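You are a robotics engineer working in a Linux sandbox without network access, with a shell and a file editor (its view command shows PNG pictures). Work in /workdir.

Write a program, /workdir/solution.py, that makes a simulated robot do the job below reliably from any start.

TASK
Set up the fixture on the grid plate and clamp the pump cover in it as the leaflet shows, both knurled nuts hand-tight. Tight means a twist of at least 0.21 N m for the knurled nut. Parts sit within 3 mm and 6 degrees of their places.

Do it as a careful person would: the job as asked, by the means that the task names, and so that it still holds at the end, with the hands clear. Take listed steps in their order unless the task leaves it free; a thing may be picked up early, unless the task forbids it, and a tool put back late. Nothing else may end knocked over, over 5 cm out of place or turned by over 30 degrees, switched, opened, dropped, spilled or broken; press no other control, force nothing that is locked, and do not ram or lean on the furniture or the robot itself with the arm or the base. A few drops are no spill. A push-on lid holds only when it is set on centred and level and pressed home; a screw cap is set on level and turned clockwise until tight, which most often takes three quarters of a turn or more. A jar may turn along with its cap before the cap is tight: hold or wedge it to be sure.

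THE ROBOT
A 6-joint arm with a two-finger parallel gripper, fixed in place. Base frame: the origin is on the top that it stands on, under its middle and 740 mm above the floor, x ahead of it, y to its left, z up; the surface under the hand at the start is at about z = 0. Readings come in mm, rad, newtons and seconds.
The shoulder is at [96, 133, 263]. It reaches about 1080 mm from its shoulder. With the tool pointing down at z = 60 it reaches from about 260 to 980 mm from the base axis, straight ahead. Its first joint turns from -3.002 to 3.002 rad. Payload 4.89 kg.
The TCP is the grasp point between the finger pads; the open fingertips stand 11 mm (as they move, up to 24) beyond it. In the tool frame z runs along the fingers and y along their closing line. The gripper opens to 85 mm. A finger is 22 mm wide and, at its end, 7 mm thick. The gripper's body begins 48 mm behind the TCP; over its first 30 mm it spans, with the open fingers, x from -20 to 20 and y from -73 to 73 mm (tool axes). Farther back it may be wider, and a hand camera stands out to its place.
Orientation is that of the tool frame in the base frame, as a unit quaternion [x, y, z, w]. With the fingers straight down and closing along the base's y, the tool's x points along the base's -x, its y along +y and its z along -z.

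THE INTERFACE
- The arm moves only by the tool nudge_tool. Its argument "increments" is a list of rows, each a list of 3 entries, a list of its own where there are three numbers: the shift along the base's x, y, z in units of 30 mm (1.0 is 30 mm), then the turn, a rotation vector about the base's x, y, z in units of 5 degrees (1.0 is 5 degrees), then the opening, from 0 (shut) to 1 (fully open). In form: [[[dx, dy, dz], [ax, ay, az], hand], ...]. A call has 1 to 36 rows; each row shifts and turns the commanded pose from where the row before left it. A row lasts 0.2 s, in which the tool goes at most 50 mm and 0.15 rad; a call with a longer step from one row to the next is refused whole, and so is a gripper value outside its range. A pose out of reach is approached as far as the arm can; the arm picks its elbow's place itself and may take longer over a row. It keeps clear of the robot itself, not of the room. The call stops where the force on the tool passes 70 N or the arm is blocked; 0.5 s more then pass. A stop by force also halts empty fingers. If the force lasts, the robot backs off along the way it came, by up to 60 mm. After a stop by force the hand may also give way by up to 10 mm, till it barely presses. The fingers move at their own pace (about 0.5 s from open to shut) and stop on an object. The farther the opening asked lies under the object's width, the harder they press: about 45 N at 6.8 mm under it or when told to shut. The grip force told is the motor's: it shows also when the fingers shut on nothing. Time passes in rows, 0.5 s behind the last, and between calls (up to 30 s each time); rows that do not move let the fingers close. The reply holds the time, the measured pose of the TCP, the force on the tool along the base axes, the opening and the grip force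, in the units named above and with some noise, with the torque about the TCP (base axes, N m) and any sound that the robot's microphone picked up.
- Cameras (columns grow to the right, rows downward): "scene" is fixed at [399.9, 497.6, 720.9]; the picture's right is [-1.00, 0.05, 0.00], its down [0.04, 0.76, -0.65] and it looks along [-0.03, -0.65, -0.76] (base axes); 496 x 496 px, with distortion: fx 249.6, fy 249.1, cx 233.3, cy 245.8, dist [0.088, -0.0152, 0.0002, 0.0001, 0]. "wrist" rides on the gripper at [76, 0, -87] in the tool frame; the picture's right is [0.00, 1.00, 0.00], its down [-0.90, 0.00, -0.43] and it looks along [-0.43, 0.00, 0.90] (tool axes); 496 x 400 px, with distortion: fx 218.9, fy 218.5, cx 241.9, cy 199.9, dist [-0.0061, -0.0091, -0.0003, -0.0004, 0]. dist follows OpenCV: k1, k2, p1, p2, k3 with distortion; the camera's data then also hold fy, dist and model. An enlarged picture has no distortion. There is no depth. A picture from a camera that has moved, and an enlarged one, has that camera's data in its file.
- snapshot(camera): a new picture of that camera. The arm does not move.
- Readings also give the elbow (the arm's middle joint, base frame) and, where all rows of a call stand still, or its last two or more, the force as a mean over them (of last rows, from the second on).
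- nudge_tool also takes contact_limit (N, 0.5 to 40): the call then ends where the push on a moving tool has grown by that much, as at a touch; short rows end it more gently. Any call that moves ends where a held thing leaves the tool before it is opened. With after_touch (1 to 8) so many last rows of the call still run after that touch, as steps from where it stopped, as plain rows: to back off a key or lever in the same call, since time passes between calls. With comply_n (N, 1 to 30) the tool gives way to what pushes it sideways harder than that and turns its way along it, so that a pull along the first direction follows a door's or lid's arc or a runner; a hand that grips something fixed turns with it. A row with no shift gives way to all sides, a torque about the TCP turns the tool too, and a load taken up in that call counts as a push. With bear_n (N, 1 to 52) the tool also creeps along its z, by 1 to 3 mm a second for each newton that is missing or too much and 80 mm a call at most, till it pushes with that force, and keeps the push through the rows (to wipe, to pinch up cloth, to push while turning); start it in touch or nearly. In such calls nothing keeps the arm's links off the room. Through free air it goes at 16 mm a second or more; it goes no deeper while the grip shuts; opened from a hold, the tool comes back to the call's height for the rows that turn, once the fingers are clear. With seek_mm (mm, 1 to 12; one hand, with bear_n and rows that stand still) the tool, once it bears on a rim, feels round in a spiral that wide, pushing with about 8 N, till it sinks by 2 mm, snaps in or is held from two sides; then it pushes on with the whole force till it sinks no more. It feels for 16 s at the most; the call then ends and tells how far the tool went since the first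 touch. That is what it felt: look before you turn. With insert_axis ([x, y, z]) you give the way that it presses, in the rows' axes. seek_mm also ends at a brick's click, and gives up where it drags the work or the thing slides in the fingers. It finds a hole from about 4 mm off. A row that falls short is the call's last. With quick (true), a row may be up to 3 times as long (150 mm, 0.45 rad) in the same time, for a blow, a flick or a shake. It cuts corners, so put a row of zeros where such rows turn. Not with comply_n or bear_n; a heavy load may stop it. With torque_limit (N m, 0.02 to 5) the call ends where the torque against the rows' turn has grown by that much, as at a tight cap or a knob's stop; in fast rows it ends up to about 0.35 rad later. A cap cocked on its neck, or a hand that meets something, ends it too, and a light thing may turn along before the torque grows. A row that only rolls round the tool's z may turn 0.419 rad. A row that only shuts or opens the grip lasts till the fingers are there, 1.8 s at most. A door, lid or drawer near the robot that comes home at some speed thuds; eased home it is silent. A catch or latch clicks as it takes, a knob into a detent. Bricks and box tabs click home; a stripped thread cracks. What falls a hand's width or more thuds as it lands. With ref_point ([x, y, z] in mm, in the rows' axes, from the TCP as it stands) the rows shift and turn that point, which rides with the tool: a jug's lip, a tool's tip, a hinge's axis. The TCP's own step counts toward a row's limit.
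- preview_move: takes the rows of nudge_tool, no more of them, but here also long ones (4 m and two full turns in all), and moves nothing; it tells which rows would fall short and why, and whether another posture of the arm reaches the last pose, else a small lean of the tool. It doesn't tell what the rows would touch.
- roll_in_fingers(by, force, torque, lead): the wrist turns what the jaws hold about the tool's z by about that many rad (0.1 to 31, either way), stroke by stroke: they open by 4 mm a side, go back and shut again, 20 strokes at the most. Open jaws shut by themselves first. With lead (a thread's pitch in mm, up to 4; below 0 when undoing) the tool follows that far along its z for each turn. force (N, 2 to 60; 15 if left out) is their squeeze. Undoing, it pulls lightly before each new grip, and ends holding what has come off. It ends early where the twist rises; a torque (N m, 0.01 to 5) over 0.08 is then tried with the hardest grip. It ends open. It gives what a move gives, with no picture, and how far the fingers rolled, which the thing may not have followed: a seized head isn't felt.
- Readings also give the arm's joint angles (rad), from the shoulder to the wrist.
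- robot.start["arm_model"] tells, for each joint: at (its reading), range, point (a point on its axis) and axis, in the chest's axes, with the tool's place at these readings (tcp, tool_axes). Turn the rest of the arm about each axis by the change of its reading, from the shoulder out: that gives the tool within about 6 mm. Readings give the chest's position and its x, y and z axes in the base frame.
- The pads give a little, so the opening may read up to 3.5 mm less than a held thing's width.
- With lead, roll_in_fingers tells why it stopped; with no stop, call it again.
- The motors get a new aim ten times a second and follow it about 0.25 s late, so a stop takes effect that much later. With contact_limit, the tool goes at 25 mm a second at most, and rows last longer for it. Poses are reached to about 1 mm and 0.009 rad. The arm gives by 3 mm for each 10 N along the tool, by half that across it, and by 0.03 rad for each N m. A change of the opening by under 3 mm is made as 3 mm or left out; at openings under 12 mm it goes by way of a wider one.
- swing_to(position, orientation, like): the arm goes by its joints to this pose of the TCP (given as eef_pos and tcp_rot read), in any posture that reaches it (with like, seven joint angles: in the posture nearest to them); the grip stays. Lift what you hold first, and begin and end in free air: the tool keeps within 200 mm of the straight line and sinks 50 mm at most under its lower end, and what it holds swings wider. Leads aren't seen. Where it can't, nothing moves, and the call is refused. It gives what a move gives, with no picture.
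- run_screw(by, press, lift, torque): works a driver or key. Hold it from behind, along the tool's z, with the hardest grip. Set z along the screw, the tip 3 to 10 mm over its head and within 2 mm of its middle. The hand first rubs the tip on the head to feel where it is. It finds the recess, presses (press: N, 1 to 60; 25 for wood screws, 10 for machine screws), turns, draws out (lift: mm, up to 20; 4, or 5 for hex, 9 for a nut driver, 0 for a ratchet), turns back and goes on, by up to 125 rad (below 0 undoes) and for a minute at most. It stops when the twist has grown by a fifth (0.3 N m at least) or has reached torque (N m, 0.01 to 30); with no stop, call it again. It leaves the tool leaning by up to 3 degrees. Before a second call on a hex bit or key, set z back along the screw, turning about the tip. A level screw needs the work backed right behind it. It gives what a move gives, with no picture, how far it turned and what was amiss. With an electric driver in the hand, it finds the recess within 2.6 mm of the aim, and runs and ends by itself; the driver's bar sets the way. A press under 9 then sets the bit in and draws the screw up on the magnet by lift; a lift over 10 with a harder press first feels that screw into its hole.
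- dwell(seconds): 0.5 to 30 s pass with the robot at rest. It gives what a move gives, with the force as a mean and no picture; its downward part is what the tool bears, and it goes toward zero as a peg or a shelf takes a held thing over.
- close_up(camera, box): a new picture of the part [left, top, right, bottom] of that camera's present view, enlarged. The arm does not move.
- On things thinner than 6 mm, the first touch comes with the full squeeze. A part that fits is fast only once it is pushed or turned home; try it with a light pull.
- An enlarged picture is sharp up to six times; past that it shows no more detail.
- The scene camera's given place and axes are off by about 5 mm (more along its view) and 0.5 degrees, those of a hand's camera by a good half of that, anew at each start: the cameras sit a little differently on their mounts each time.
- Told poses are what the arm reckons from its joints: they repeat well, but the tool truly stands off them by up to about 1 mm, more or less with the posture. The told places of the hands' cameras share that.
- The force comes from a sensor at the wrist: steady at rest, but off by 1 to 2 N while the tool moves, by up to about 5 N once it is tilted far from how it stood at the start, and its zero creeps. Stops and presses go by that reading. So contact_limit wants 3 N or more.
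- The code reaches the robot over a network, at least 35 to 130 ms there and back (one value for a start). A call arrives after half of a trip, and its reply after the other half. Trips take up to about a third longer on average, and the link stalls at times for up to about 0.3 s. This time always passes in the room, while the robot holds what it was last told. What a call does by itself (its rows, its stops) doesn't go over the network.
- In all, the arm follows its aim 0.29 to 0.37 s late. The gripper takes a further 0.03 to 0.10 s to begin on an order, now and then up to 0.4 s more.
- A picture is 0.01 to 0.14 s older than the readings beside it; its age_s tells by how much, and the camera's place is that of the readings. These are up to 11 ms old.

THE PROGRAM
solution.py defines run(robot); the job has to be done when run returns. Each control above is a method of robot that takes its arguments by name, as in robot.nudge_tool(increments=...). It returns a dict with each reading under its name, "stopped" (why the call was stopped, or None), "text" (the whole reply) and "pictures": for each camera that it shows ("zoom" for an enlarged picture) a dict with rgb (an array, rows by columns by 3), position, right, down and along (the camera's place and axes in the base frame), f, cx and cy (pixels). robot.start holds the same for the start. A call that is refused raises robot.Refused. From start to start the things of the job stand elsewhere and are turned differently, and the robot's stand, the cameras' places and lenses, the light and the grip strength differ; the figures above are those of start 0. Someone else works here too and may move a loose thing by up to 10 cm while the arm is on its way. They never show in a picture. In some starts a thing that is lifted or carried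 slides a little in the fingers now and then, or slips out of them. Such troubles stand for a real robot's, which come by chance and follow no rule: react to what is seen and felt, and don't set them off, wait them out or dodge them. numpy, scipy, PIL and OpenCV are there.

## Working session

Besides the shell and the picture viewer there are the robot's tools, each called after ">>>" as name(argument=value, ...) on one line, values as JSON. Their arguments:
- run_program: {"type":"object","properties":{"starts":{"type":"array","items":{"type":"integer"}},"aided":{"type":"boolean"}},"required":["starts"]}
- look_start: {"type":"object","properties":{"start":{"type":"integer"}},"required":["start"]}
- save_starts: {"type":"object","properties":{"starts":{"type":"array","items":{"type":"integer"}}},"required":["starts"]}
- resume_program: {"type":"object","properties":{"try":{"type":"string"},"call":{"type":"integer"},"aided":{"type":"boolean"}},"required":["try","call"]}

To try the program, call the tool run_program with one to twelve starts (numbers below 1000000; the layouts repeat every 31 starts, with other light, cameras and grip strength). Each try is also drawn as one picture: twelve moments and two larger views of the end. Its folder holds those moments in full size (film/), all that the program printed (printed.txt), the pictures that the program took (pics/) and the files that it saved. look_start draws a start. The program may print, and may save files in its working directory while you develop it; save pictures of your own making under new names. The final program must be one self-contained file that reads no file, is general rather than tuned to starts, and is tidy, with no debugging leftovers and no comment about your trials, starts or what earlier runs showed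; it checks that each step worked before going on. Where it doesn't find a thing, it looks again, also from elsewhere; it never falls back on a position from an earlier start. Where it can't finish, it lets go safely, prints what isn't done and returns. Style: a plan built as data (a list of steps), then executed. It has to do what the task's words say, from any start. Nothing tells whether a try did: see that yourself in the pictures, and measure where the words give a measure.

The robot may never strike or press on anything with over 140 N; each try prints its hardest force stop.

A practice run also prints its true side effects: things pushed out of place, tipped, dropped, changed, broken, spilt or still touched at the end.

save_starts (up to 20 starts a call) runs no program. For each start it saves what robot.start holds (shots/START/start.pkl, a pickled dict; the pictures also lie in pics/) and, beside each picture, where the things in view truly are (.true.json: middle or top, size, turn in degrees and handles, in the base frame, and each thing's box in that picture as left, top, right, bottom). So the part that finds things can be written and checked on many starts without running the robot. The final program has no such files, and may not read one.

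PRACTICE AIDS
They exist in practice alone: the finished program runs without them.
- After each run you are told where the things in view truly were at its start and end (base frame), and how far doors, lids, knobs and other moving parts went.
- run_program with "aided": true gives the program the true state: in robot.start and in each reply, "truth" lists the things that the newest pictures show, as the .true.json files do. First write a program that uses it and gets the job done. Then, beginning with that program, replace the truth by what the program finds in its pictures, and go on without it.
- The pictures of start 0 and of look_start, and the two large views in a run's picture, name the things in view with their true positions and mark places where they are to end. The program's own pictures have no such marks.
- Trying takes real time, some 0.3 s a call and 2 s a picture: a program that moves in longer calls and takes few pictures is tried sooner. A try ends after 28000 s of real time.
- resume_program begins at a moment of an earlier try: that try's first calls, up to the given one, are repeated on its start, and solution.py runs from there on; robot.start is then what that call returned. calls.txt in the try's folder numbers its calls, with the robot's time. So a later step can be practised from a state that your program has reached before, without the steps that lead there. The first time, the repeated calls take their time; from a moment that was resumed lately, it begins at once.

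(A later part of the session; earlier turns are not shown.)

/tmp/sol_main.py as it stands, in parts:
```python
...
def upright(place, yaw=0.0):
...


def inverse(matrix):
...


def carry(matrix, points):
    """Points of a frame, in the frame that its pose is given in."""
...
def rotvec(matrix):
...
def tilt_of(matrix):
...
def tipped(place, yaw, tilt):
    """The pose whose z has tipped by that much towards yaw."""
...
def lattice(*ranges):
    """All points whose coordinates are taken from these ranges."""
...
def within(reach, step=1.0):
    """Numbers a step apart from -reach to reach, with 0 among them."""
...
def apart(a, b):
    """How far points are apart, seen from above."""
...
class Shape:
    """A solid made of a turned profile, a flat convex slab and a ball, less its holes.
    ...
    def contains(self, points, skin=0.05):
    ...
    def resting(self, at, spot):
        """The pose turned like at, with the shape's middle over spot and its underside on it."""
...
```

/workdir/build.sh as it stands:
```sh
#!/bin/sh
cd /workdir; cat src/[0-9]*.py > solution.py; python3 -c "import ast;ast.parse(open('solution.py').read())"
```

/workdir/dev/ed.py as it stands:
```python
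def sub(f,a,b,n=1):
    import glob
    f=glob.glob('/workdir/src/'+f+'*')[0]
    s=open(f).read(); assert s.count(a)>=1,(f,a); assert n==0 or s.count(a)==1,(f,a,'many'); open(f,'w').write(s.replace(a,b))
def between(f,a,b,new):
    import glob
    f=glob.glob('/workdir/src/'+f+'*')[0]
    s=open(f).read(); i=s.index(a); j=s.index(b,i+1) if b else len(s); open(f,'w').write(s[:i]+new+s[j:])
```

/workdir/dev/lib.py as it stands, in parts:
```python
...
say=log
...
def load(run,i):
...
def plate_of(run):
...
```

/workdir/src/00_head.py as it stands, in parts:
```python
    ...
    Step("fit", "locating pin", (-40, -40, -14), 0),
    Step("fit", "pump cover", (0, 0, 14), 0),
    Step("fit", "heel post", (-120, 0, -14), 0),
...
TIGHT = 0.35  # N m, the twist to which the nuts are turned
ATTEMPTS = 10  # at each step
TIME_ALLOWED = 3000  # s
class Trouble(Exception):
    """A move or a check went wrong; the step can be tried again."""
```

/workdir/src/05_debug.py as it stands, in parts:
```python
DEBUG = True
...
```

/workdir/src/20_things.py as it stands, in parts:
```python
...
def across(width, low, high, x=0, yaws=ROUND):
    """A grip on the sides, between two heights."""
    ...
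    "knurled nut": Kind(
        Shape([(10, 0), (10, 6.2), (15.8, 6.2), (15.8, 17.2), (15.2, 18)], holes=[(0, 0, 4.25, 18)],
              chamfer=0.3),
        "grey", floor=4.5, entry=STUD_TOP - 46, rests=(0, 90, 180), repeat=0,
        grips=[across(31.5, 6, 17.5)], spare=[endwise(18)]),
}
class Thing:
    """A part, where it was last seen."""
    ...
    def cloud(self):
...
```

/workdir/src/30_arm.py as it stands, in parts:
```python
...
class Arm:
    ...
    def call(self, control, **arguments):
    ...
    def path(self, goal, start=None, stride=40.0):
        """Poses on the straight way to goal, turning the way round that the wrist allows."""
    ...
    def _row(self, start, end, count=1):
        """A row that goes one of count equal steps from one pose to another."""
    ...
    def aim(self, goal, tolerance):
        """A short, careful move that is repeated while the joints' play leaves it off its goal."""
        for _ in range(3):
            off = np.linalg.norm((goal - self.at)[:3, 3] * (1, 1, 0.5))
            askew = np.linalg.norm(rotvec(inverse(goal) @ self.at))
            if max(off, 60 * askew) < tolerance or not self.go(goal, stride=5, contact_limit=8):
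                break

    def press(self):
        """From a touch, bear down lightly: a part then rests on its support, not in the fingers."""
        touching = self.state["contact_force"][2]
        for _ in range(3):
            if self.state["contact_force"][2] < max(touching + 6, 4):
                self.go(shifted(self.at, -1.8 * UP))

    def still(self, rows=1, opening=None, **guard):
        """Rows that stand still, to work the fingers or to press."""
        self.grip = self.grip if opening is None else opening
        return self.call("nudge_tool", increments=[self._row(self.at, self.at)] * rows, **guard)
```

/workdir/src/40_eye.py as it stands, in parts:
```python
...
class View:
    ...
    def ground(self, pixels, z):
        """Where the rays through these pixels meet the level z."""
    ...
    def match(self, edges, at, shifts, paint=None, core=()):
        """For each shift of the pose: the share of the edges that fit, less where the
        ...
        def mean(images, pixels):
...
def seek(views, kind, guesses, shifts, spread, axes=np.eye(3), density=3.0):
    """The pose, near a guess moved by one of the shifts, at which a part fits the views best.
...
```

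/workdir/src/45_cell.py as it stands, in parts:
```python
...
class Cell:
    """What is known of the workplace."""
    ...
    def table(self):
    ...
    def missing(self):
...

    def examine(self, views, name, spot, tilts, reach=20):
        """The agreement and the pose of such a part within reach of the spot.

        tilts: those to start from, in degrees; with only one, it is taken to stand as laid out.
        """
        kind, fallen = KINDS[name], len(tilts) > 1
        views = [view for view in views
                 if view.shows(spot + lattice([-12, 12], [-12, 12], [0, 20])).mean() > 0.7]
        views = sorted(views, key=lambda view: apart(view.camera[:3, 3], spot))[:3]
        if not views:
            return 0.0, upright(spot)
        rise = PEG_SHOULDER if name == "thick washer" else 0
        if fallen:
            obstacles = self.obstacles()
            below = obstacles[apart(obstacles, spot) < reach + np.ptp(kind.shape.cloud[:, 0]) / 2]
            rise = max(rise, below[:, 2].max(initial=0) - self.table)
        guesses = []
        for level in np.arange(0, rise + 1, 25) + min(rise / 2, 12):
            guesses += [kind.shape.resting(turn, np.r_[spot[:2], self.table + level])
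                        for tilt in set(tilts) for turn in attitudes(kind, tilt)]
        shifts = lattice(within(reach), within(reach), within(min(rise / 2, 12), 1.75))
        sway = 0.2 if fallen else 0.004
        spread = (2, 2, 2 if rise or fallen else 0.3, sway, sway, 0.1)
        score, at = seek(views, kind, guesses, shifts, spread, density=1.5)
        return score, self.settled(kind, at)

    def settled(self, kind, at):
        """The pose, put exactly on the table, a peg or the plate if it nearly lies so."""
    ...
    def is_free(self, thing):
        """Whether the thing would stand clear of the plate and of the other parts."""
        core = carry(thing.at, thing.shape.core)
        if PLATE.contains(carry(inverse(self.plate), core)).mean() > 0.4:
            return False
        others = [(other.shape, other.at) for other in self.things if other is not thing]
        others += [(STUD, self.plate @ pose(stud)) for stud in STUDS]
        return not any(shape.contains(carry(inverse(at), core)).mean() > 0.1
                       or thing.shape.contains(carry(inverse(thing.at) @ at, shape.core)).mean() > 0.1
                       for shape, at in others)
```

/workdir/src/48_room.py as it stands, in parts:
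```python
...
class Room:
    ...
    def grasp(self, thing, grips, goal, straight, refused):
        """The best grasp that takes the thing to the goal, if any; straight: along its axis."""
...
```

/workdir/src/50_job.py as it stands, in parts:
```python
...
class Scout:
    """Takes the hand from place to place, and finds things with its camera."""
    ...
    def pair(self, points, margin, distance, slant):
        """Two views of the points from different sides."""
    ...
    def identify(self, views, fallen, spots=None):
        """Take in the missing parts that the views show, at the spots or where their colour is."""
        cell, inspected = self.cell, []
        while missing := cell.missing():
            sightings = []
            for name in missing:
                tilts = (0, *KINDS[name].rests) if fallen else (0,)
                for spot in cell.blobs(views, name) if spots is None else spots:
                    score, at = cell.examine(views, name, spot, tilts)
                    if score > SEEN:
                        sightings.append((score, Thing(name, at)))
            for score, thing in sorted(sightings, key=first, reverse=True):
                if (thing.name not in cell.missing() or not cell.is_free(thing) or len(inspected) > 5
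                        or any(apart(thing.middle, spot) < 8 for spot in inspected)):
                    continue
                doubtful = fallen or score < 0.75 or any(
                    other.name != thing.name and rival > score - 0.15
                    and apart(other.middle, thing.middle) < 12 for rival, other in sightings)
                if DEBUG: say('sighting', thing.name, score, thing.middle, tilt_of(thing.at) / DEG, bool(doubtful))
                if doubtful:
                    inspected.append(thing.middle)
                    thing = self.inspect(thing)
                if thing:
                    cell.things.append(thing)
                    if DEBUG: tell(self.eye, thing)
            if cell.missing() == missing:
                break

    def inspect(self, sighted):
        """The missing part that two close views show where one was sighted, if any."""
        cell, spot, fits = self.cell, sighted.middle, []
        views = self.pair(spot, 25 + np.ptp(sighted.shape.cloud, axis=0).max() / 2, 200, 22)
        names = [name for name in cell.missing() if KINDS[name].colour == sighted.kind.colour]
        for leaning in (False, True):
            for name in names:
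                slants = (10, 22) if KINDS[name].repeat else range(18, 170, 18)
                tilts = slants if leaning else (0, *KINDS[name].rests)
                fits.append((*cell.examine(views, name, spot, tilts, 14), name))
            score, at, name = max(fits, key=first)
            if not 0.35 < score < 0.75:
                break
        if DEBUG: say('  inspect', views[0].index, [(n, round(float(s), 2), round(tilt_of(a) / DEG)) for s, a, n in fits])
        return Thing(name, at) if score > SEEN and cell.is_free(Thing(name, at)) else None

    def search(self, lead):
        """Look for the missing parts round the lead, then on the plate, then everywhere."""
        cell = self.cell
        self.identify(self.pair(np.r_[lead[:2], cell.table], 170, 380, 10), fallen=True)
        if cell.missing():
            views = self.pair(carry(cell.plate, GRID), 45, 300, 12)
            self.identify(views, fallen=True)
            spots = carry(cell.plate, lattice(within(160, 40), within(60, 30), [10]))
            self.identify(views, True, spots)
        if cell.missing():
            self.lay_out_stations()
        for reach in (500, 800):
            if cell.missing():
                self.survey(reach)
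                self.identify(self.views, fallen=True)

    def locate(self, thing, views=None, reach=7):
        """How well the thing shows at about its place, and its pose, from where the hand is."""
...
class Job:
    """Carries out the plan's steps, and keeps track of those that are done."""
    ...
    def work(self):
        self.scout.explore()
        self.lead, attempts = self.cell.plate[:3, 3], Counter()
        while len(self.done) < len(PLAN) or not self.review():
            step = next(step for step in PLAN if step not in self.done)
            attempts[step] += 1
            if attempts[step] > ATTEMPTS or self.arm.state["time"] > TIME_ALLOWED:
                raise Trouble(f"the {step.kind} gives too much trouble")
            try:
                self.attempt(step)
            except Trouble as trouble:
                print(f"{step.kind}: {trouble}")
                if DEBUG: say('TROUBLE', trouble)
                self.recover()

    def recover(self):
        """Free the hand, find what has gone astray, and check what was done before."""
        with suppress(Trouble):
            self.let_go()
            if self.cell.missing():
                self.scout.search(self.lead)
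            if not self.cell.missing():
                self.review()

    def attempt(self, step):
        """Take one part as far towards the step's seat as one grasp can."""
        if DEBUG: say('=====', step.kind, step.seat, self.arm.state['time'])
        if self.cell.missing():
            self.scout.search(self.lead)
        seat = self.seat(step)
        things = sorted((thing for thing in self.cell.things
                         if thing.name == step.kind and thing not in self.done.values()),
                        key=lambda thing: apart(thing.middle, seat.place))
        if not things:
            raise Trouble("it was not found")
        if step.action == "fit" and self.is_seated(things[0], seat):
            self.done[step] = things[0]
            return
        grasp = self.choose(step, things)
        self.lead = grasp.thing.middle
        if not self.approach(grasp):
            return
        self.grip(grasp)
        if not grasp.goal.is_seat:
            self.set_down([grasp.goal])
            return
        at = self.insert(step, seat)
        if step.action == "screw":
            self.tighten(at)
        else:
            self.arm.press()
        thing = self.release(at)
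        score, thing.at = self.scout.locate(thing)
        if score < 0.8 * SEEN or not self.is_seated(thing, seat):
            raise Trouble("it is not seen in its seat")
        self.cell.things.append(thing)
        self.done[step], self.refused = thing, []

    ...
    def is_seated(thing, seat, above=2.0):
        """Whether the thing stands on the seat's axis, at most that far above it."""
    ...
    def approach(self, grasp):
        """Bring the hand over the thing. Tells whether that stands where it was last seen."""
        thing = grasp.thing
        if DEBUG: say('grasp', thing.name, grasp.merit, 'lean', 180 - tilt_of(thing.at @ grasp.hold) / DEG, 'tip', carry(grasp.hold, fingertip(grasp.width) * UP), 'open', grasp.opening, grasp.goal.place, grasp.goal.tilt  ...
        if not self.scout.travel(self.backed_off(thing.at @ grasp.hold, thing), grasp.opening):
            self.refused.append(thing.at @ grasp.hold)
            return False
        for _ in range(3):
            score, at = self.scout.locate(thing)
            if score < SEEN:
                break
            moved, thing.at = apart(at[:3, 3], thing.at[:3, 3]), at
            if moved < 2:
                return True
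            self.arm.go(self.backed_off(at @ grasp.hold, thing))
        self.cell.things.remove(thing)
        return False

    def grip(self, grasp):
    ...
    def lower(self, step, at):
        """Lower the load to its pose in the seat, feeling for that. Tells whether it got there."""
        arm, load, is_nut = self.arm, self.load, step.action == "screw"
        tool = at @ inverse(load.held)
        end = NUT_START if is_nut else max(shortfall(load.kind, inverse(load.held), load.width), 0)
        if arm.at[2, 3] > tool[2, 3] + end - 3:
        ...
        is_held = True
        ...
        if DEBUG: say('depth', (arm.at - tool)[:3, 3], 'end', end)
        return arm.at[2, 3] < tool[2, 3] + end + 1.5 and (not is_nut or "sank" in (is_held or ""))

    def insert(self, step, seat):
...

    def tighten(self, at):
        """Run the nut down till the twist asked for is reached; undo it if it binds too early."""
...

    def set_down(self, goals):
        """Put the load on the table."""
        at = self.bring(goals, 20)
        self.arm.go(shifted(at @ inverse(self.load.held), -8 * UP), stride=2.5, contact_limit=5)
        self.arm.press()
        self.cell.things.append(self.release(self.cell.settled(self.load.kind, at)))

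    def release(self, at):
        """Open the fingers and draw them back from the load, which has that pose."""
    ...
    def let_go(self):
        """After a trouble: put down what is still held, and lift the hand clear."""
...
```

View /workdir/dev/m.png

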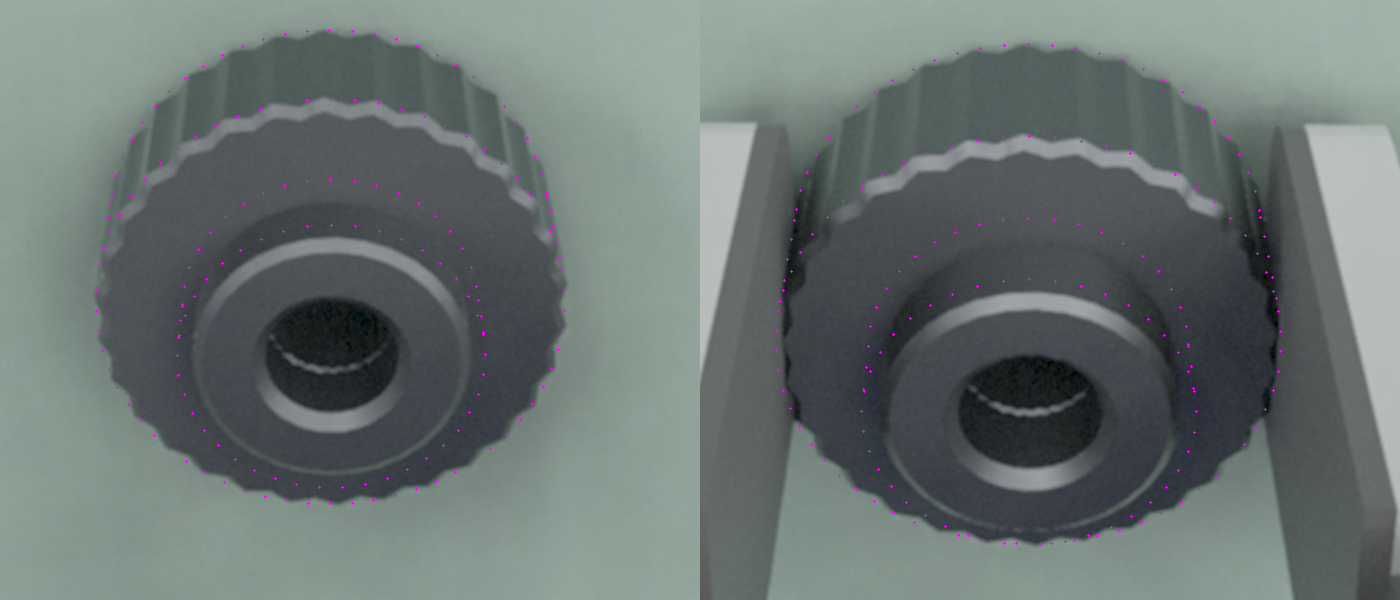

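```bash
cd /workdir && cat > dev/e1.py <<'E'
exec(open('/workdir/dev/ed.py').read())
between('20','''        Shape([(10, 0), (10, 6.2)''','''        grips=[across(31.5''','''        Shape([(5, 0), (8.3, 0), (9, 0.7), (9, 6.1), (15.1, 6.1), (15.8, 6.9), (15.8, 17.2),
               (15.2, 18)], holes=[(0, 0, 4.25, 18)], chamfer=0.3),
        "grey", floor=4.5, entry=STUD_TOP - 46, rests=(0, 42, 90, 180), repeat=0,
''')
sub('00','Step("fit", "pump cover"','Step("press", "pump cover"')
between('30','    def press(self):','    def still(','')
sub('50','''        else:
            self.arm.press()
''','''        if step.action == "press":
            self.press()
''')
sub('50','''        self.arm.press()
''','')
sub('50','if step.action == "fit" and self.is_seated(things[0], seat):','if step.action != "screw" and self.is_seated(things[0], seat):')
sub('50','''    def tighten(self, at):''','''    def press(self):
        """Press the load home with a yielding wrist, so that no pin stays cocked under it."""
        for _ in range(2):
            self.arm.still(5, bear_n=16, comply_n=1, insert_axis=[0, 0, -1])
        if self.arm.state["contact_force"][2] < 8:
            raise Trouble("it does not bear on its supports")

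    def tighten(self, at):''')
sub('50','''        return arm.at[2, 3] < tool[2, 3] + end + 1.5 and (not is_nut or "sank" in (is_held or ""))
''','''        above = arm.at[2, 3] - tool[2, 3] - end
        return above < 1.5 and (not is_nut or above > -3.5 and "sank" in (is_held or ""))
''')
sub('45','''        """Whether the thing would stand clear of the plate and of the other parts."""
        core = carry(thing.at, thing.shape.core)
        if PLATE.contains(carry(inverse(self.plate), core)).mean() > 0.4:
''','''        """Whether the thing would stand clear of the table, the plate and the other parts."""
        core = carry(thing.at, thing.shape.core)
        if (thing.cloud[:, 2].min() < self.table - 2.5
                or PLATE.contains(carry(inverse(self.plate), core)).mean() > 0.4):
''')
between('50','''        for leaning in (False, True):''','''    def search(self''','''        for leaning in (False, True):
            for name in names:
                slants = (10, 22) if KINDS[name].repeat else range(15, 180, 25)
                for tilt in slants if leaning else KINDS[name].rests:
                    score, at = cell.examine(views, name, spot, [tilt], reach=14)
                    if cell.is_free(Thing(name, at)):
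                        fits.append((score, Thing(name, at)))
            score, thing = max(fits, key=first, default=(0, None))
            if score > 0.8:
                break
        if DEBUG: say('  inspect', views[0].index, [(t.name[-3:], round(float(s), 2), round(tilt_of(t.at) / DEG)) for s, t in sorted(fits, key=first)[-4:]])
        return thing if score > SEEN else None

''')
sub('45','''    def examine(self, views, name, spot, tilts, reach=20):''','''    def examine(self, views, name, spot, tilts=None, reach=20):''')
sub('45','''        tilts: those to start from, in degrees; with only one, it is taken to stand as laid out.
        """
        kind, fallen = KINDS[name], len(tilts) > 1
''','''        tilts: those to start from, in degrees; with none, it is taken to stand as laid out.
        """
        kind, fallen = KINDS[name], bool(tilts)
''')
sub('45','for tilt in set(tilts) for turn','for tilt in tilts or [0] for turn')
sub('50','tilts = (0, *KINDS[name].rests) if fallen else (0,)','tilts = KINDS[name].rests if fallen else None')
E
python dev/e1.py && cat > dev/t1.py <<'E'
exec(open('/workdir/dev/lib.py').read())
import time
run='023_start7'; P=plate_of(run); k=KINDS['knurled nut']
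for i in (95,97,80,81):
    v=load(run,i); c=[t for t in v.truth if t['name']=='knurled nut']; c=min(c,key=lambda t:apart(np.array(t['centre']),v.tool[:3,3]))['centre'] if c else [645,202,9]
    print(i,[round(seek([v],k,[k.shape.resting(tipped((0,0,0),0,t),np.r_[c[:2],P[2,3]-22])],lattice(within(6,.5),within(6,.5),[0]),(2,2,.2,.003,.003,.05))[0],2) for t in (0,np.pi)])
cell=Cell(P); sc=Scout.__new__(Scout); sc.cell=cell; sc.pair=lambda *a:[load(run,84),load(run,85)]
cell.missing=lambda:Counter({'knurled nut':1})
t0=time.time(); t=sc.inspect(Thing('knurled nut',upright((845,-177,-6)))); print(t.middle,time.time()-t0)
E
python dev/t1.py
```

```text
95 [np.float64(0.59), np.float64(0.9)]
97 [np.float64(0.5), np.float64(0.86)]
80 [np.float64(0.89), np.float64(0.33)]
81 [np.float64(0.81), np.float64(0.28)]
  inspect 84 [('nut', 0.55, 42), ('nut', 0.56, 42), ('nut', 0.62, 171), ('nut', 0.85, 165)]
[ 845.93 -179.     12.1 ] 1.9365148544311523
```

```bash
cd /workdir && cat >> src/05_debug.py <<'E'
def save_state(job, tag):
    c = job.cell
    import os
    if not os.path.exists('ground.pkl'): _pk.dump(vars(c.ground), open('ground.pkl', 'wb'))
    _pk.dump(dict(arm={k: v for k, v in vars(job.arm).items() if k not in ('robot', 'state')},
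                  eye={k: v for k, v in vars(job.scout.eye).items() if k != 'arm'},
                  cell={k: v for k, v in vars(c).items() if k not in ('ground', 'things')},
                  things=[(t.name, t.at) for t in c.things],
                  done=[(PLAN.index(s), c.things.index(t)) for s, t in job.done.items()], lead=job.lead),
             open('state%s_%07.1f.pkl' % (tag, job.arm.state['time']), 'wb'))
E
cat > dev/e1.py <<'E'
exec(open('/workdir/dev/ed.py').read())
sub('50','''step.seat, self.arm.state['time'])
''','''step.seat, self.arm.state['time']); save_state(self, 'A')
''')
sub('50','''            self.let_go()
            if self.cell.missing():
''','''            self.let_go()
            if DEBUG: save_state(self, 'R')
            if self.cell.missing():
''')
sub('50','''        self.cell.things.append(self.release(self.cell.settled(self.load.kind, at)))
''','''        self.release(at)
''')
sub('50','''        """Put the load on the table."""
''','''        """Put the load on the table. As it may topple there, it has to be found anew."""
''')
sub('50','''        self.identify(self.pair(np.r_[lead[:2], cell.table], 170, 380, 10), fallen=True)
''','''        views = self.pair(np.r_[lead[:2], cell.table], 170, 380, 10)
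        self.identify(views, fallen=True)
        self.identify(views, True, [np.r_[lead[:2], cell.table + 10]])
''')
E
python dev/e1.py
cat > dev/inject.py <<'E'


# ---- practice harness: drop parts at random points of the carry
_follow, _attempt, _ctx = Arm.follow, Job.attempt, {}
def _att(self, step):
    if 'rng' not in _ctx:
        _ctx['rng'] = np.random.default_rng(int(abs(self.cell.plate[0, 3] * 10)) + INJECT_SEED); _ctx['seen'] = set()
    _ctx['job'] = self
    _ctx['drop'] = step not in _ctx['seen'] and _ctx['rng'].random() < INJECT_P
    _ctx['seen'].add(step)
    return _attempt(self, step)
def _fol(self, poses, opening=None, **guard):
    if _ctx.get('drop') and _ctx['job'].load and not guard and len(poses) > 4 and apart(poses[0][:3, 3], poses[-1][:3, 3]) > 30:
        _ctx['drop'] = False
        k = int(_ctx['rng'].random() ** 1.5 * (len(poses) - 2)); w = self.opening
        rows = []
        for i, (a, b) in enumerate(zip([self.at] + poses, poses[:k + 2])):
            self.grip = 0 if i < k else w + 6
            rows += [self._row(a, b, 2)] * 2 if np.linalg.norm(rotvec(b @ inverse(a))) > .145 else [self._row(a, b)]
        for i in range(0, len(rows), 36): self.call('nudge_tool', increments=rows[i:i + 36])
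        self.still(1, 0)
        raise Trouble('dropped on purpose %d/%d' % (k, len(poses)))
    return _follow(self, poses, opening, **guard)
Job.attempt, Arm.follow = _att, _fol
E
cat > dev/resume.py <<'E'
# usage: python dev/resume.py RUN statefile  -> appends a loader to solution.py, prints the call number
import sys,pickle,base64,zlib,re
run,f=sys.argv[1:3]
S=pickle.load(open(f'/workdir/runs/{run}/{f}','rb')); S['ground']=pickle.load(open(f'/workdir/runs/{run}/ground.pkl','rb')); S['ground'].pop('cells')
t=float(re.search(r'_([\d.]+)\.pkl',f).group(1))
print('call',[l.split()[0] for l in open(f'/workdir/runs/{run}/calls.txt') if re.match(r'\d+ [\d.]+ s',l) and float(l.split()[1])<=t+.01 and 'close_up' not in l][-1])
open('/workdir/solution.py','a').write('''

import base64, zlib
_S = _pk.loads(zlib.decompress(base64.b64decode(%r)))
def _init(self, robot):
    new = lambda c, d: (lambda o: (vars(o).update(d), o)[1])(c.__new__(c))
    self.arm = new(Arm, dict(_S['arm'], robot=robot, state=robot.start))
    cell = new(Cell, dict(_S['cell'], things=[Thing(*t) for t in _S['things']]))
    steps = within(680, 4)
    cell.ground = new(Ground, dict(_S['ground'], cells=(cell.plate[:3, 3] + lattice(steps, steps, [-PLATE_THICK])).reshape(len(steps), len(steps), 3)))
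    self.scout = new(Scout, dict(arm=self.arm, eye=new(Eye, dict(_S['eye'], arm=self.arm)), cell=cell, stations=[], views=[]))
    self.scout.explore = lambda: None
    self.done = {PLAN[i]: cell.things[j] for i, j in _S['done']}
    self.load, self.lead, self.refused = None, _S['lead'], []
Job.__init__ = _init
''' % base64.b64encode(zlib.compress(pickle.dumps(S))).decode())
E
python - <<'E'
exec(open('/workdir/dev/ed.py').read())
sub('50','''        self.lead, attempts = self.cell.plate[:3, 3], Counter()
''','''        attempts = Counter()
''')
sub('50','''        cell = self.cell
        views = self.pair(np.r_[lead[:2]''','''        cell = self.cell
        lead = cell.plate[:3, 3] if lead is None else lead
        views = self.pair(np.r_[lead[:2]''')
sub('00','ATTEMPTS = 10  # at each step','ATTEMPTS = 8  # at each step')
E
grep -n "it was not found" -B8 src/50_job.py | head -30
```

```text
307-        if DEBUG: say('=====', step.kind, step.seat, self.arm.state['time']); save_state(self, 'A')
308-        if self.cell.missing():
309-            self.scout.search(self.lead)
310-        seat = self.seat(step)
311-        things = sorted((thing for thing in self.cell.things
312-                         if thing.name == step.kind and thing not in self.done.values()),
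313-                        key=lambda thing: apart(thing.middle, seat.place))
314-        if not things:
315:            raise Trouble("it was not found")
```

```bash
cd /workdir && cat > dev/e1.py <<'E'
exec(open('/workdir/dev/ed.py').read())
sub('50','''        if self.cell.missing():
            self.scout.search(self.lead)
        seat = self.seat(step)
''','''        seat = self.seat(step)
''')
sub('50','''        if not self.approach(grasp):
            return
        self.grip(grasp)
        if not grasp.goal.is_seat:
            self.set_down([grasp.goal])
            return
''','''        self.approach(grasp)
        self.grip(grasp)
        if not grasp.goal.is_seat:
            self.set_down([grasp.goal])
            self.scout.search(self.lead)
            return
''')
sub('50','''        """Bring the hand over the thing. Tells whether that stands where it was last seen."""
''','''        """Bring the hand over the thing, and see exactly where that stands."""
''')
sub('50','''            self.refused.append(thing.at @ grasp.hold)
            return False
''','''            self.refused.append(thing.at @ grasp.hold)
            raise Trouble("there is no free way to it")
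''')
sub('50','''            if moved < 2:
                return True
''','''            if moved < 2:
                return
''')
sub('50','''        self.cell.things.remove(thing)
        return False
''','''        self.cell.things.remove(thing)
        raise Trouble("it is not where it was last seen")
''')
sub('50','''        for _ in range(3):
            score, at = self.scout.locate(thing)
            if score < SEEN:
''','''        for _ in range(3):
            score, at = self.scout.locate(thing)
            if score < 1.1 * SEEN:
''')
E
python dev/e1.py; sh build.sh; (echo "INJECT_P, INJECT_SEED = 0.45, 0"; cat dev/inject.py) >> solution.py; python -c "import solution"; python - <<'E'
import re,glob,collections
d=collections.defaultdict(list)
for f in glob.glob('/workdir/runs/0[12][345]_start*/log.txt'):
    g=False
    for l in open(f):
        if l.startswith('grasp'): g=True
        if g and l.startswith('locate'):
            w=l.split(); d[w[2]].append(float(w[4])); g=False
for k,v in d.items(): print(k,sorted(v)[:9])
E
```

```text
pad [0.0, 0.0, 0.0, 0.29, 0.3, 0.31, 0.31, 0.32, 0.32]
pin [0.7, 0.73, 0.75, 0.82, 0.84, 0.84, 0.84, 0.85, 0.85]
cover [0.85, 0.86, 0.87, 0.88, 0.89, 0.89, 0.89, 0.89, 0.9]
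post [0.71, 0.81, 0.81, 0.82, 0.84, 0.88, 0.89, 0.9, 0.9]
strap [0.0, 0.84, 0.89, 0.89, 0.91, 0.93, 0.93, 0.93, 0.94]
washer [0.51, 0.51, 0.55, 0.56, 0.56, 0.56, 0.57, 0.57, 0.57]
nut [0.55, 0.67, 0.76, 0.76, 0.77, 0.81, 0.82, 0.82, 0.82]
ball [0.59, 0.66, 0.74, 0.75, 0.75, 0.76, 0.76, 0.76, 0.76]
```

```bash
cd /workdir && sed -i 's/if score < 1.1 \* SEEN:/if score < SEEN:/' src/50_job.py && sh build.sh && (echo "INJECT_P, INJECT_SEED = 0.45, 0"; cat dev/inject.py) >> solution.py; python -c "import solution"; nproc
```

```text
2
```

>>> run_program(starts=[10,11,12,13,14,15], aided=true)

```text
start 10: the program ran to its end; ended at 953 s after 539 calls; force stops 0; side effects: none; picture: runs/029_start10/film.png
truly, at the start (base frame, mm): rest pad middle [863.0, -83.0, 14.0], turned 93.0 degrees; rest pad middle [941.0, -461.0, 14.0], turned 96.0 degrees; locating pin middle [562.0, -324.0, 20.0], turned -5.0 degrees; locating pin middle [765.0, -274.0, 20.0], turned 173.0 degrees; heel post middle [816.0, -96.0, 26.0], turned -22.0 degrees; heel post middle [670.0, -420.0, 26.0], turned -163.0 degrees; datum ball middle [810.0, -257.0, 25.0], turned -99.0 degrees; pump cover middle [393.0, -70.0, 17.0], turned -29.0 degrees; clamp strap middle [606.0, 173.0, 6.0], turned -153.0 degrees; thick washer middle [788.0, -180.0, 17.0], turned 135.0 degrees; clamp strap middle [786.0, -13.0, 6.0], turned -156.0 degrees; thick washer middle [753.0, -145.0, 17.0], turned 135.0 degrees; knurled nut middle [511.0, -277.0, 9.0], turned -164.0 degrees; knurled nut middle [342.0, 58.0, 9.0], turned -65.0 degrees; leaflet middle [388.0, -397.0, 133.0], turned 129.0 degrees
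truly, at the end (base frame, mm): rest pad middle [601.0, -120.0, 22.0], turned 110.0 degrees; locating pin middle [545.0, -177.0, 28.0], turned 7.0 degrees; locating pin middle [658.0, -177.0, 28.0], turned 158.0 degrees; heel post middle [516.0, -92.0, 34.0], turned 19.0 degrees; heel post middle [686.0, -261.0, 34.0], turned -139.0 degrees; datum ball middle [545.0, -64.0, 33.0], turned -28.0 degrees; pump cover middle [602.0, -177.0, 53.0], turned -45.0 degrees; clamp strap middle [540.0, -116.0, 56.0], turned 135.0 degrees; clamp strap middle [662.0, -237.0, 56.0], turned -45.0 degrees; thick washer middle [657.0, -233.0, 65.0], turned 126.0 degrees; knurled nut middle [658.0, -233.0, 77.0], turned -162.0 degrees; knurled nut middle [544.0, -120.0, 77.0], turned -1.0 degrees; leaflet middle [388.0, -397.0, 133.0], turned 129.0 degrees
pump cover: dropped on purpose 0/13
heel post: dropped on purpose 12/16
clamp strap: dropped on purpose 11/16
knurled nut: dropped on purpose 2/7
datum ball: dropped on purpose 4/17
The fixture is set up and the cover is clamped.

start 11: the simulator could not run this start; take another

start 12: the program ran to its end; ended at 1220 s after 693 calls; force stops 0; side effects: none; picture: runs/029_start12/film.png
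truly, at the start (base frame, mm): rest pad middle [731.0, -433.0, 14.0], turned 56.0 degrees; rest pad middle [755.0, -179.0, 14.0], turned -178.0 degrees; locating pin middle [441.0, -138.0, 20.0], turned 165.0 degrees; locating pin middle [604.0, -80.0, 20.0], turned 123.0 degrees; heel post middle [743.0, -326.0, 26.0], turned -63.0 degrees; heel post middle [978.0, -266.0, 26.0], turned 150.0 degrees; datum ball middle [652.0, -415.0, 25.0], turned -60.0 degrees; pump cover middle [241.0, -323.0, 17.0], turned -128.0 degrees; clamp strap middle [444.0, -43.0, 6.0], turned 97.0 degrees; clamp strap middle [263.0, -179.0, 6.0], turned -61.0 degrees; thick washer middle [635.0, -170.0, 17.0], turned 180.0 degrees; knurled nut middle [567.0, -431.0, 9.0], turned -120.0 degrees; knurled nut middle [440.0, -439.0, 9.0], turned -107.0 degrees; leaflet middle [544.0, -590.0, 133.0], turned 179.0 degrees
truly, at the end (base frame, mm): rest pad middle [510.0, -260.0, 22.0], turned -154.0 degrees; locating pin middle [510.0, -340.0, 28.0], turned -148.0 degrees; locating pin middle [590.0, -260.0, 28.0], turned 49.0 degrees; heel post middle [430.0, -300.0, 34.0], turned -3.0 degrees; heel post middle [670.0, -300.0, 34.0], turned -171.0 degrees; datum ball middle [430.0, -260.0, 33.0], turned -99.0 degrees; pump cover middle [550.0, -300.0, 53.0], turned -1.0 degrees; clamp strap middle [636.0, -301.0, 56.0], turned 0.0 degrees; clamp strap middle [465.0, -300.0, 56.0], turned 180.0 degrees; thick washer middle [630.0, -300.0, 65.0], turned -178.0 degrees; knurled nut middle [470.0, -300.0, 77.0], turned -46.0 degrees; knurled nut middle [630.0, -300.0, 77.0], turned -129.0 degrees; leaflet middle [544.0, -590.0, 133.0], turned 179.0 degrees
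locating pin: dropped on purpose 3/11
locating pin: it is not seen in its seat
locating pin: dropped on purpose 3/10
locating pin: stopped in row 2: the held thing left the tool; the commanded pose is now the measured one
pump cover: dropped on purpose 4/18
heel post: dropped on purpose 2/5
knurled nut: dropped on purpose 6/9
knurled nut: stopped in row 5: the held thing left the tool; the commanded pose is now the measured one
knurled nut: dropped on purpose 11/19
The fixture is set up and the cover is clamped.

start 13: the simulator could not run this start; take another

start 14: the program ran to its end; ended at 1423 s after 846 calls; force stops 0; side effects: none; picture: runs/029_start14/film.png
truly, at the start (base frame, mm): rest pad middle [610.0, -349.0, 14.0], turned -20.0 degrees; rest pad middle [845.0, -94.0, 14.0], turned 51.0 degrees; locating pin middle [992.0, -291.0, 20.0], turned 115.0 degrees; locating pin middle [666.0, -467.0, 20.0], turned 131.0 degrees; heel post middle [873.0, -119.0, 26.0], turned -50.0 degrees; heel post middle [665.0, -522.0, 26.0], turned 67.0 degrees; datum ball middle [657.0, -97.0, 25.0], turned 126.0 degrees; pump cover middle [363.0, -38.0, 17.0], turned 135.0 degrees; clamp strap middle [659.0, 112.0, 6.0], turned -144.0 degrees; thick washer middle [789.0, -180.0, 17.0], turned 132.0 degrees; clamp strap middle [402.0, 100.0, 6.0], turned 71.0 degrees; thick washer middle [753.0, -146.0, 17.0], turned 140.0 degrees; knurled nut middle [745.0, -42.0, 9.0], turned 146.0 degrees; knurled nut middle [523.0, 43.0, 9.0], turned -2.0 degrees; leaflet middle [339.0, -330.0, 133.0], turned 139.0 degrees
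truly, at the end (base frame, mm): rest pad middle [601.0, -120.0, 22.0], turned 47.0 degrees; locating pin middle [544.0, -176.0, 28.0], turned 79.0 degrees; locating pin middle [657.0, -177.0, 28.0], turned 143.0 degrees; heel post middle [516.0, -92.0, 34.0], turned 96.0 degrees; heel post middle [686.0, -261.0, 34.0], turned 143.0 degrees; datum ball middle [544.0, -64.0, 33.0], turned 162.0 degrees; pump cover middle [601.0, -177.0, 53.0], turned 134.0 degrees; clamp strap middle [662.0, -237.0, 56.0], turned -45.0 degrees; thick washer middle [657.0, -233.0, 65.0], turned 124.0 degrees; clamp strap middle [540.0, -117.0, 56.0], turned 135.0 degrees; knurled nut middle [658.0, -233.0, 77.0], turned 119.0 degrees; knurled nut middle [544.0, -120.0, 77.0], turned 40.0 degrees; leaflet middle [339.0, -330.0, 133.0], turned 139.0 degrees
locating pin: dropped on purpose 3/16
locating pin: dropped on purpose 5/9
heel post: dropped on purpose 9/12
heel post: dropped on purpose 1/22
heel post: it was not found
clamp strap: dropped on purpose 3/19
clamp strap: dropped on purpose 9/14
thick washer: dropped on purpose 2/8
thick washer: there is no way to take hold of it
knurled nut: dropped on purpose 5/10
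The fixture is set up and the cover is clamped.

start 15: the simulator could not run this start; take another
```

```bash
cd /workdir && sh build.sh && wc -l solution.py src/*.py && cat src/00_head.py src/05_debug.py src/10_geom.py
```

```text
  1816 solution.py
    54 src/00_head.py
    29 src/05_debug.py
   201 src/10_geom.py
   102 src/20_things.py
   171 src/30_arm.py
   423 src/40_eye.py
   111 src/45_cell.py
   157 src/48_room.py
   568 src/50_job.py
  3632 total
"""Set up the pump cover fixture on the grid plate and clamp the cover in it.

Lengths are in mm and angles in rad. A pose is a 4 x 4 matrix. The plate's frame has its
origin in the middle of its top face, x to the right and y to the back as the leaflet draws
it (the labelled side is the front). A part's frame has its origin under its middle, z up.
"""
from collections import Counter, namedtuple
from contextlib import suppress
from functools import cached_property
from itertools import islice, product
from operator import itemgetter

import cv2
import numpy as np
from scipy.ndimage import map_coordinates
from scipy.optimize import least_squares
from scipy.spatial import KDTree
from scipy.spatial.transform import Rotation

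UP = np.array([0.0, 0.0, 1.0])
DEG = np.pi / 180
first = itemgetter(0)

# ---------------------------------------------------------------- the plan

Step = namedtuple("Step", "action kind seat yaw")

PLAN = [
    Step("fit", "rest pad", (-40, 40, -14), 0),
    Step("fit", "rest pad", (40, -40, -14), 0),
    Step("fit", "locating pin", (40, 40, -14), 0),
    Step("fit", "locating pin", (-40, -40, -14), 0),
    Step("press", "pump cover", (0, 0, 14), 0),
    Step("fit", "heel post", (-120, 0, -14), 0),
    Step("fit", "heel post", (120, 0, -14), 0),
    Step("fit", "clamp strap", (-86, 0, 28), 0),
    Step("fit", "clamp strap", (86, 0, 28), np.pi),
    Step("fit", "thick washer", (-80, 0, 40), 0),
    Step("fit", "thick washer", (80, 0, 40), 0),
    Step("screw", "knurled nut", (-80, 0, 46), 0),
    Step("screw", "knurled nut", (80, 0, 46), 0),
    Step("fit", "datum ball", (120, -40, -14), 0),
]


TIGHT = 0.35  # N m, the twist to which the nuts are turned
ATTEMPTS = 8  # at each step
TIME_ALLOWED = 3000  # s


class Trouble(Exception):
    """A move or a check went wrong; the step can be tried again."""


DEBUG = True
import pickle as _pk
_count = [0]
def keep_view(view, reply):
    view.index = _count[0]; _count[0] += 1
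    view.eye.truth = reply.get("truth")
    _pk.dump(dict(pic=reply["pictures"]["zoom"], mount=view.eye.mount, tool=view.tool, opening=view.opening, truth=reply.get("truth"), corr=view.eye.correction, time=view.eye.arm.state["time"]), open("view%03d.pkl" % view.index, "wb"))
def log(*a):
    with open("log.txt", "a") as f:
        print(*[np.round(np.float64(x), 2).tolist() if isinstance(x, (np.ndarray, float, np.floating)) else x for x in a], file=f)
say = log
def pp(T):
    return np.r_[T[:3, 3], np.degrees(rotvec(T))].round(2).tolist()
def tell(eye, thing):
    c = [t for t in getattr(eye, 'truth', None) or [] if t['name'] == thing.name]
    if c:
        t = min(c, key=lambda t: np.linalg.norm(thing.middle - t['centre']))
        say('    truth', t['centre'], t['yaw'], t['tilt'], 'err', thing.middle - t['centre'], 'tilt', tilt_of(thing.at) / DEG)

def save_state(job, tag):
    c = job.cell
    import os
    if not os.path.exists('ground.pkl'): _pk.dump(vars(c.ground), open('ground.pkl', 'wb'))
    _pk.dump(dict(arm={k: v for k, v in vars(job.arm).items() if k not in ('robot', 'state')},
                  eye={k: v for k, v in vars(job.scout.eye).items() if k != 'arm'},
                  cell={k: v for k, v in vars(c).items() if k not in ('ground', 'things')},
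                  things=[(t.name, t.at) for t in c.things],
                  done=[(PLAN.index(s), c.things.index(t)) for s, t in job.done.items()], lead=job.lead),
             open('state%s_%07.1f.pkl' % (tag, job.arm.state['time']), 'wb'))
# ---------------------------------------------------------------- geometry

def pose(place=(0, 0, 0), turn=(0, 0, 0)):
    """The pose with that place and that rotation vector."""
    matrix = np.eye(4)
    matrix[:3, :3] = Rotation.from_rotvec(turn).as_matrix()
    matrix[:3, 3] = place
    return matrix


def upright(place, yaw=0.0):
    return pose(place, yaw * UP)


def inverse(matrix):
    return np.linalg.inv(matrix)


def carry(matrix, points):
    """Points of a frame, in the frame that its pose is given in."""
    return np.asarray(points, float) @ matrix[:3, :3].T + matrix[:3, 3]


def shifted(matrix, by):
    return pose(by) @ matrix


def turned(matrix, turn, about):
    return pose(about, turn) @ pose(-np.asarray(about, float)) @ matrix


def rotvec(matrix):
    return Rotation.from_matrix(matrix[:3, :3]).as_rotvec()


def unit(vectors):
    return vectors / (np.linalg.norm(vectors, axis=-1, keepdims=True) + 1e-12)


def swing(start, end):
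    """The rotation vector that takes one direction to another by the shortest way."""
    normal = np.cross(start, end)
    return unit(normal) * np.arctan2(np.linalg.norm(normal), np.dot(start, end))


def wrap(angle):
    return (angle + np.pi) % (2 * np.pi) - np.pi


def yaw_of(matrix):
    return np.arctan2(matrix[1, 0], matrix[0, 0])


def tilt_of(matrix):
    return np.arccos(np.clip(matrix[2, 2], -1, 1))


def tipped(place, yaw, tilt):
    """The pose whose z has tipped by that much towards yaw."""
    return upright(place, yaw) @ pose(turn=(0, tilt, 0))


def hand_pose(place, yaw, lean=0.0):
    """Fingers down and the camera on the side away from yaw; a lean lifts the camera."""
    return tipped(place, yaw, np.pi + lean)


def lattice(*ranges):
    """All points whose coordinates are taken from these ranges."""
    return np.stack(np.meshgrid(*ranges, indexing="ij"), -1).reshape(-1, len(ranges)).astype(float)


def within(reach, step=1.0):
    """Numbers a step apart from -reach to reach, with 0 among them."""
    return step * np.arange(-int(reach / step), int(reach / step) + 1)


def apart(a, b):
    """How far points are apart, seen from above."""
    return np.linalg.norm(np.asarray(a)[..., :2] - np.asarray(b)[..., :2], axis=-1)


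def ring(centre, radius, spacing=1.5):
    """Points and tangents (n x 2 x 3) of a level circle."""
    count = int(np.clip(2 * np.pi * radius / spacing, 16, 64))
    angle = np.linspace(0, 2 * np.pi, count, endpoint=False)
    out = np.c_[np.cos(angle), np.sin(angle), 0 * angle]
    return np.stack([np.asarray(centre) + radius * out, np.cross(UP, out)], 1)


def line(start, end, spacing=1.5):
    """Points and tangents (n x 2 x 3) of a straight edge."""
    start, way = np.asarray(start, float), np.subtract(end, start)
    count = int(np.clip(np.linalg.norm(way) / spacing, 1, 40))
    points = start + np.outer((np.arange(count) + 0.5) / count, way)
    return np.stack([points, np.tile(unit(way), (count, 1))], 1)


def loop(corners):
    return np.concatenate([line(a, b) for a, b in zip(corners, np.roll(corners, -1, 0))])


def octagon(x, y, cut):
    return [(x, cut - y), (x, y - cut), (x - cut, y), (cut - x, y),
            (-x, y - cut), (-x, cut - y), (cut - x, -y), (x - cut, -y)]


class Shape:
    """A solid made of a turned profile, a flat convex slab and a ball, less its holes.

    profile: (radius, z) from the foot up; slab: (corners anticlockwise, bottom, top);
    holes: (x, y, radius, z of the mouth); ball: (radius, z).
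    """

    def __init__(self, profile=None, slab=None, holes=(), ball=None, chamfer=0.8):
        self.profile = None if profile is None else np.array(profile, float)
        self.slab, self.holes, self.ball = slab, holes, ball
        creases = [ring((0, 0, z), r) for r, z in profile or ()]
        if slab:
            corners = np.array(slab[0], float)
            self.sides = unit(np.roll(corners, -1, 0) - corners) @ [[0, -1], [1, 0]]
            self.reach = (self.sides * corners).sum(1)
            before = np.roll(self.sides, 1, 0)
            mitre = (self.sides + before) / (1 + (self.sides * before).sum(1))[:, None]
            for inset, z in ((0, slab[1]), (0, slab[2] - chamfer), (chamfer, slab[2])):
                creases.append(loop(np.c_[corners - inset * mitre, np.full(len(corners), z)]))
        for x, y, r, z in holes:
            creases += [ring((x, y, z - chamfer), r), ring((x, y, z), r + chamfer)]
        self.chamfer = chamfer
        self.creases = np.concatenate(creases)
        self.cloud = np.concatenate([self.creases[::2, 0], *self._skin()])
        low, high = self.cloud.min(0), self.cloud.max(0)
        self.box = np.array([[low * (1, 0, 1), high]])
        self.middle = (low + high) / 2 * UP
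        inner = lattice(*np.linspace(low, high, 12)[1:-1].T)
        inner = inner[self.contains(inner, 1.2)]
        self.core = inner[np.linspace(0, len(inner) - 1, 40).astype(int)]

    def _skin(self):
        """Points on the faces between the creases."""
        if self.profile is not None:
            for z in np.arange(self.profile[0, 1] + 4, self.profile[-1, 1], 6):
                yield ring((0, 0, z), self._girth(z), 4)[:, 0]
        if self.slab:
            corners, _, top = self.slab
            grid = lattice(*(within(reach, 5) for reach in np.max(corners, 0)), [top])
            yield grid[(grid[:, :2] @ self.sides.T <= self.reach).all(1)]
        if self.ball:
            radius, z = self.ball
            for angle in (-0.7, 0, 0.7, 1.5):
                yield ring((0, 0, z + radius * np.sin(angle)), radius * np.cos(angle), 4)[:, 0]

    def _girth(self, z):
        heights = self.profile[:, 1] + 1e-6 * np.arange(len(self.profile))
        return np.interp(z, heights, self.profile[:, 0], left=0, right=0)

    def contains(self, points, skin=0.05):
        xy, z = points[..., :2], points[..., 2]
        solid = np.zeros(z.shape, bool)
        if self.profile is not None:
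            solid |= np.linalg.norm(xy, axis=-1) < self._girth(z) - skin
        if self.slab:
            inset = skin + np.maximum(0, z - self.slab[2] + self.chamfer)
            solid |= (((xy @ self.sides.T - self.reach).max(-1) < -inset)
                      & (z > self.slab[1]) & (z < self.slab[2]))
        if self.ball:
            solid |= np.linalg.norm(points - self.ball[1] * UP, axis=-1) < self.ball[0] - skin
        for x, y, r, mouth in self.holes:
            flare = np.clip(z - mouth + self.chamfer, 0, self.chamfer)
            solid &= np.linalg.norm(xy - (x, y), axis=-1) > r + flare + skin
        return solid

    def _limbs(self, eye):
        """Where the round faces turn away from the eye."""
        if self.profile is not None:
            bearing, distance = np.arctan2(eye[1], eye[0]), np.hypot(*eye[:2]) + 1e-9
            for (r0, z0), (r1, z1) in zip(self.profile, self.profile[1:]):
                if z1 - z0 > 2:
                    cosine = (r0 + (r1 - r0) / (z1 - z0) * (eye[2] - z0)) / distance
                    for side in (-1, 1) if abs(cosine) < 0.9 else ():
                        angle = bearing + side * np.arccos(cosine)
                        out = np.array([np.cos(angle), np.sin(angle), 0])
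                        yield line(r0 * out + z0 * UP, r1 * out + z1 * UP, 2)
        if self.ball:
            centre = self.ball[1] * UP
            facing = pose(turn=swing(UP, unit(eye - centre)))[:3, :3]
            yield ring((0, 0, 0), self.ball[0]) @ facing.T + [centre, (0, 0, 0)]

    def edges(self, eye):
        """Points and tangents of the edges that can be seen from eye."""
        edges = np.concatenate([self.creases, *self._limbs(eye)])
        steps = np.geomspace(0.3, 60, 20)[:, None]
        rays = edges[:, :1] + unit(eye - edges[:, :1]) * steps
        return edges[~self.contains(rays).any(1)]

    def resting(self, at, spot):
        """The pose turned like at, with the shape's middle over spot and its underside on it."""
        lowest = carry(at, self.cloud)[:, 2].min()
        return shifted(at, spot - np.r_[carry(at, self.middle)[:2], lowest])
```

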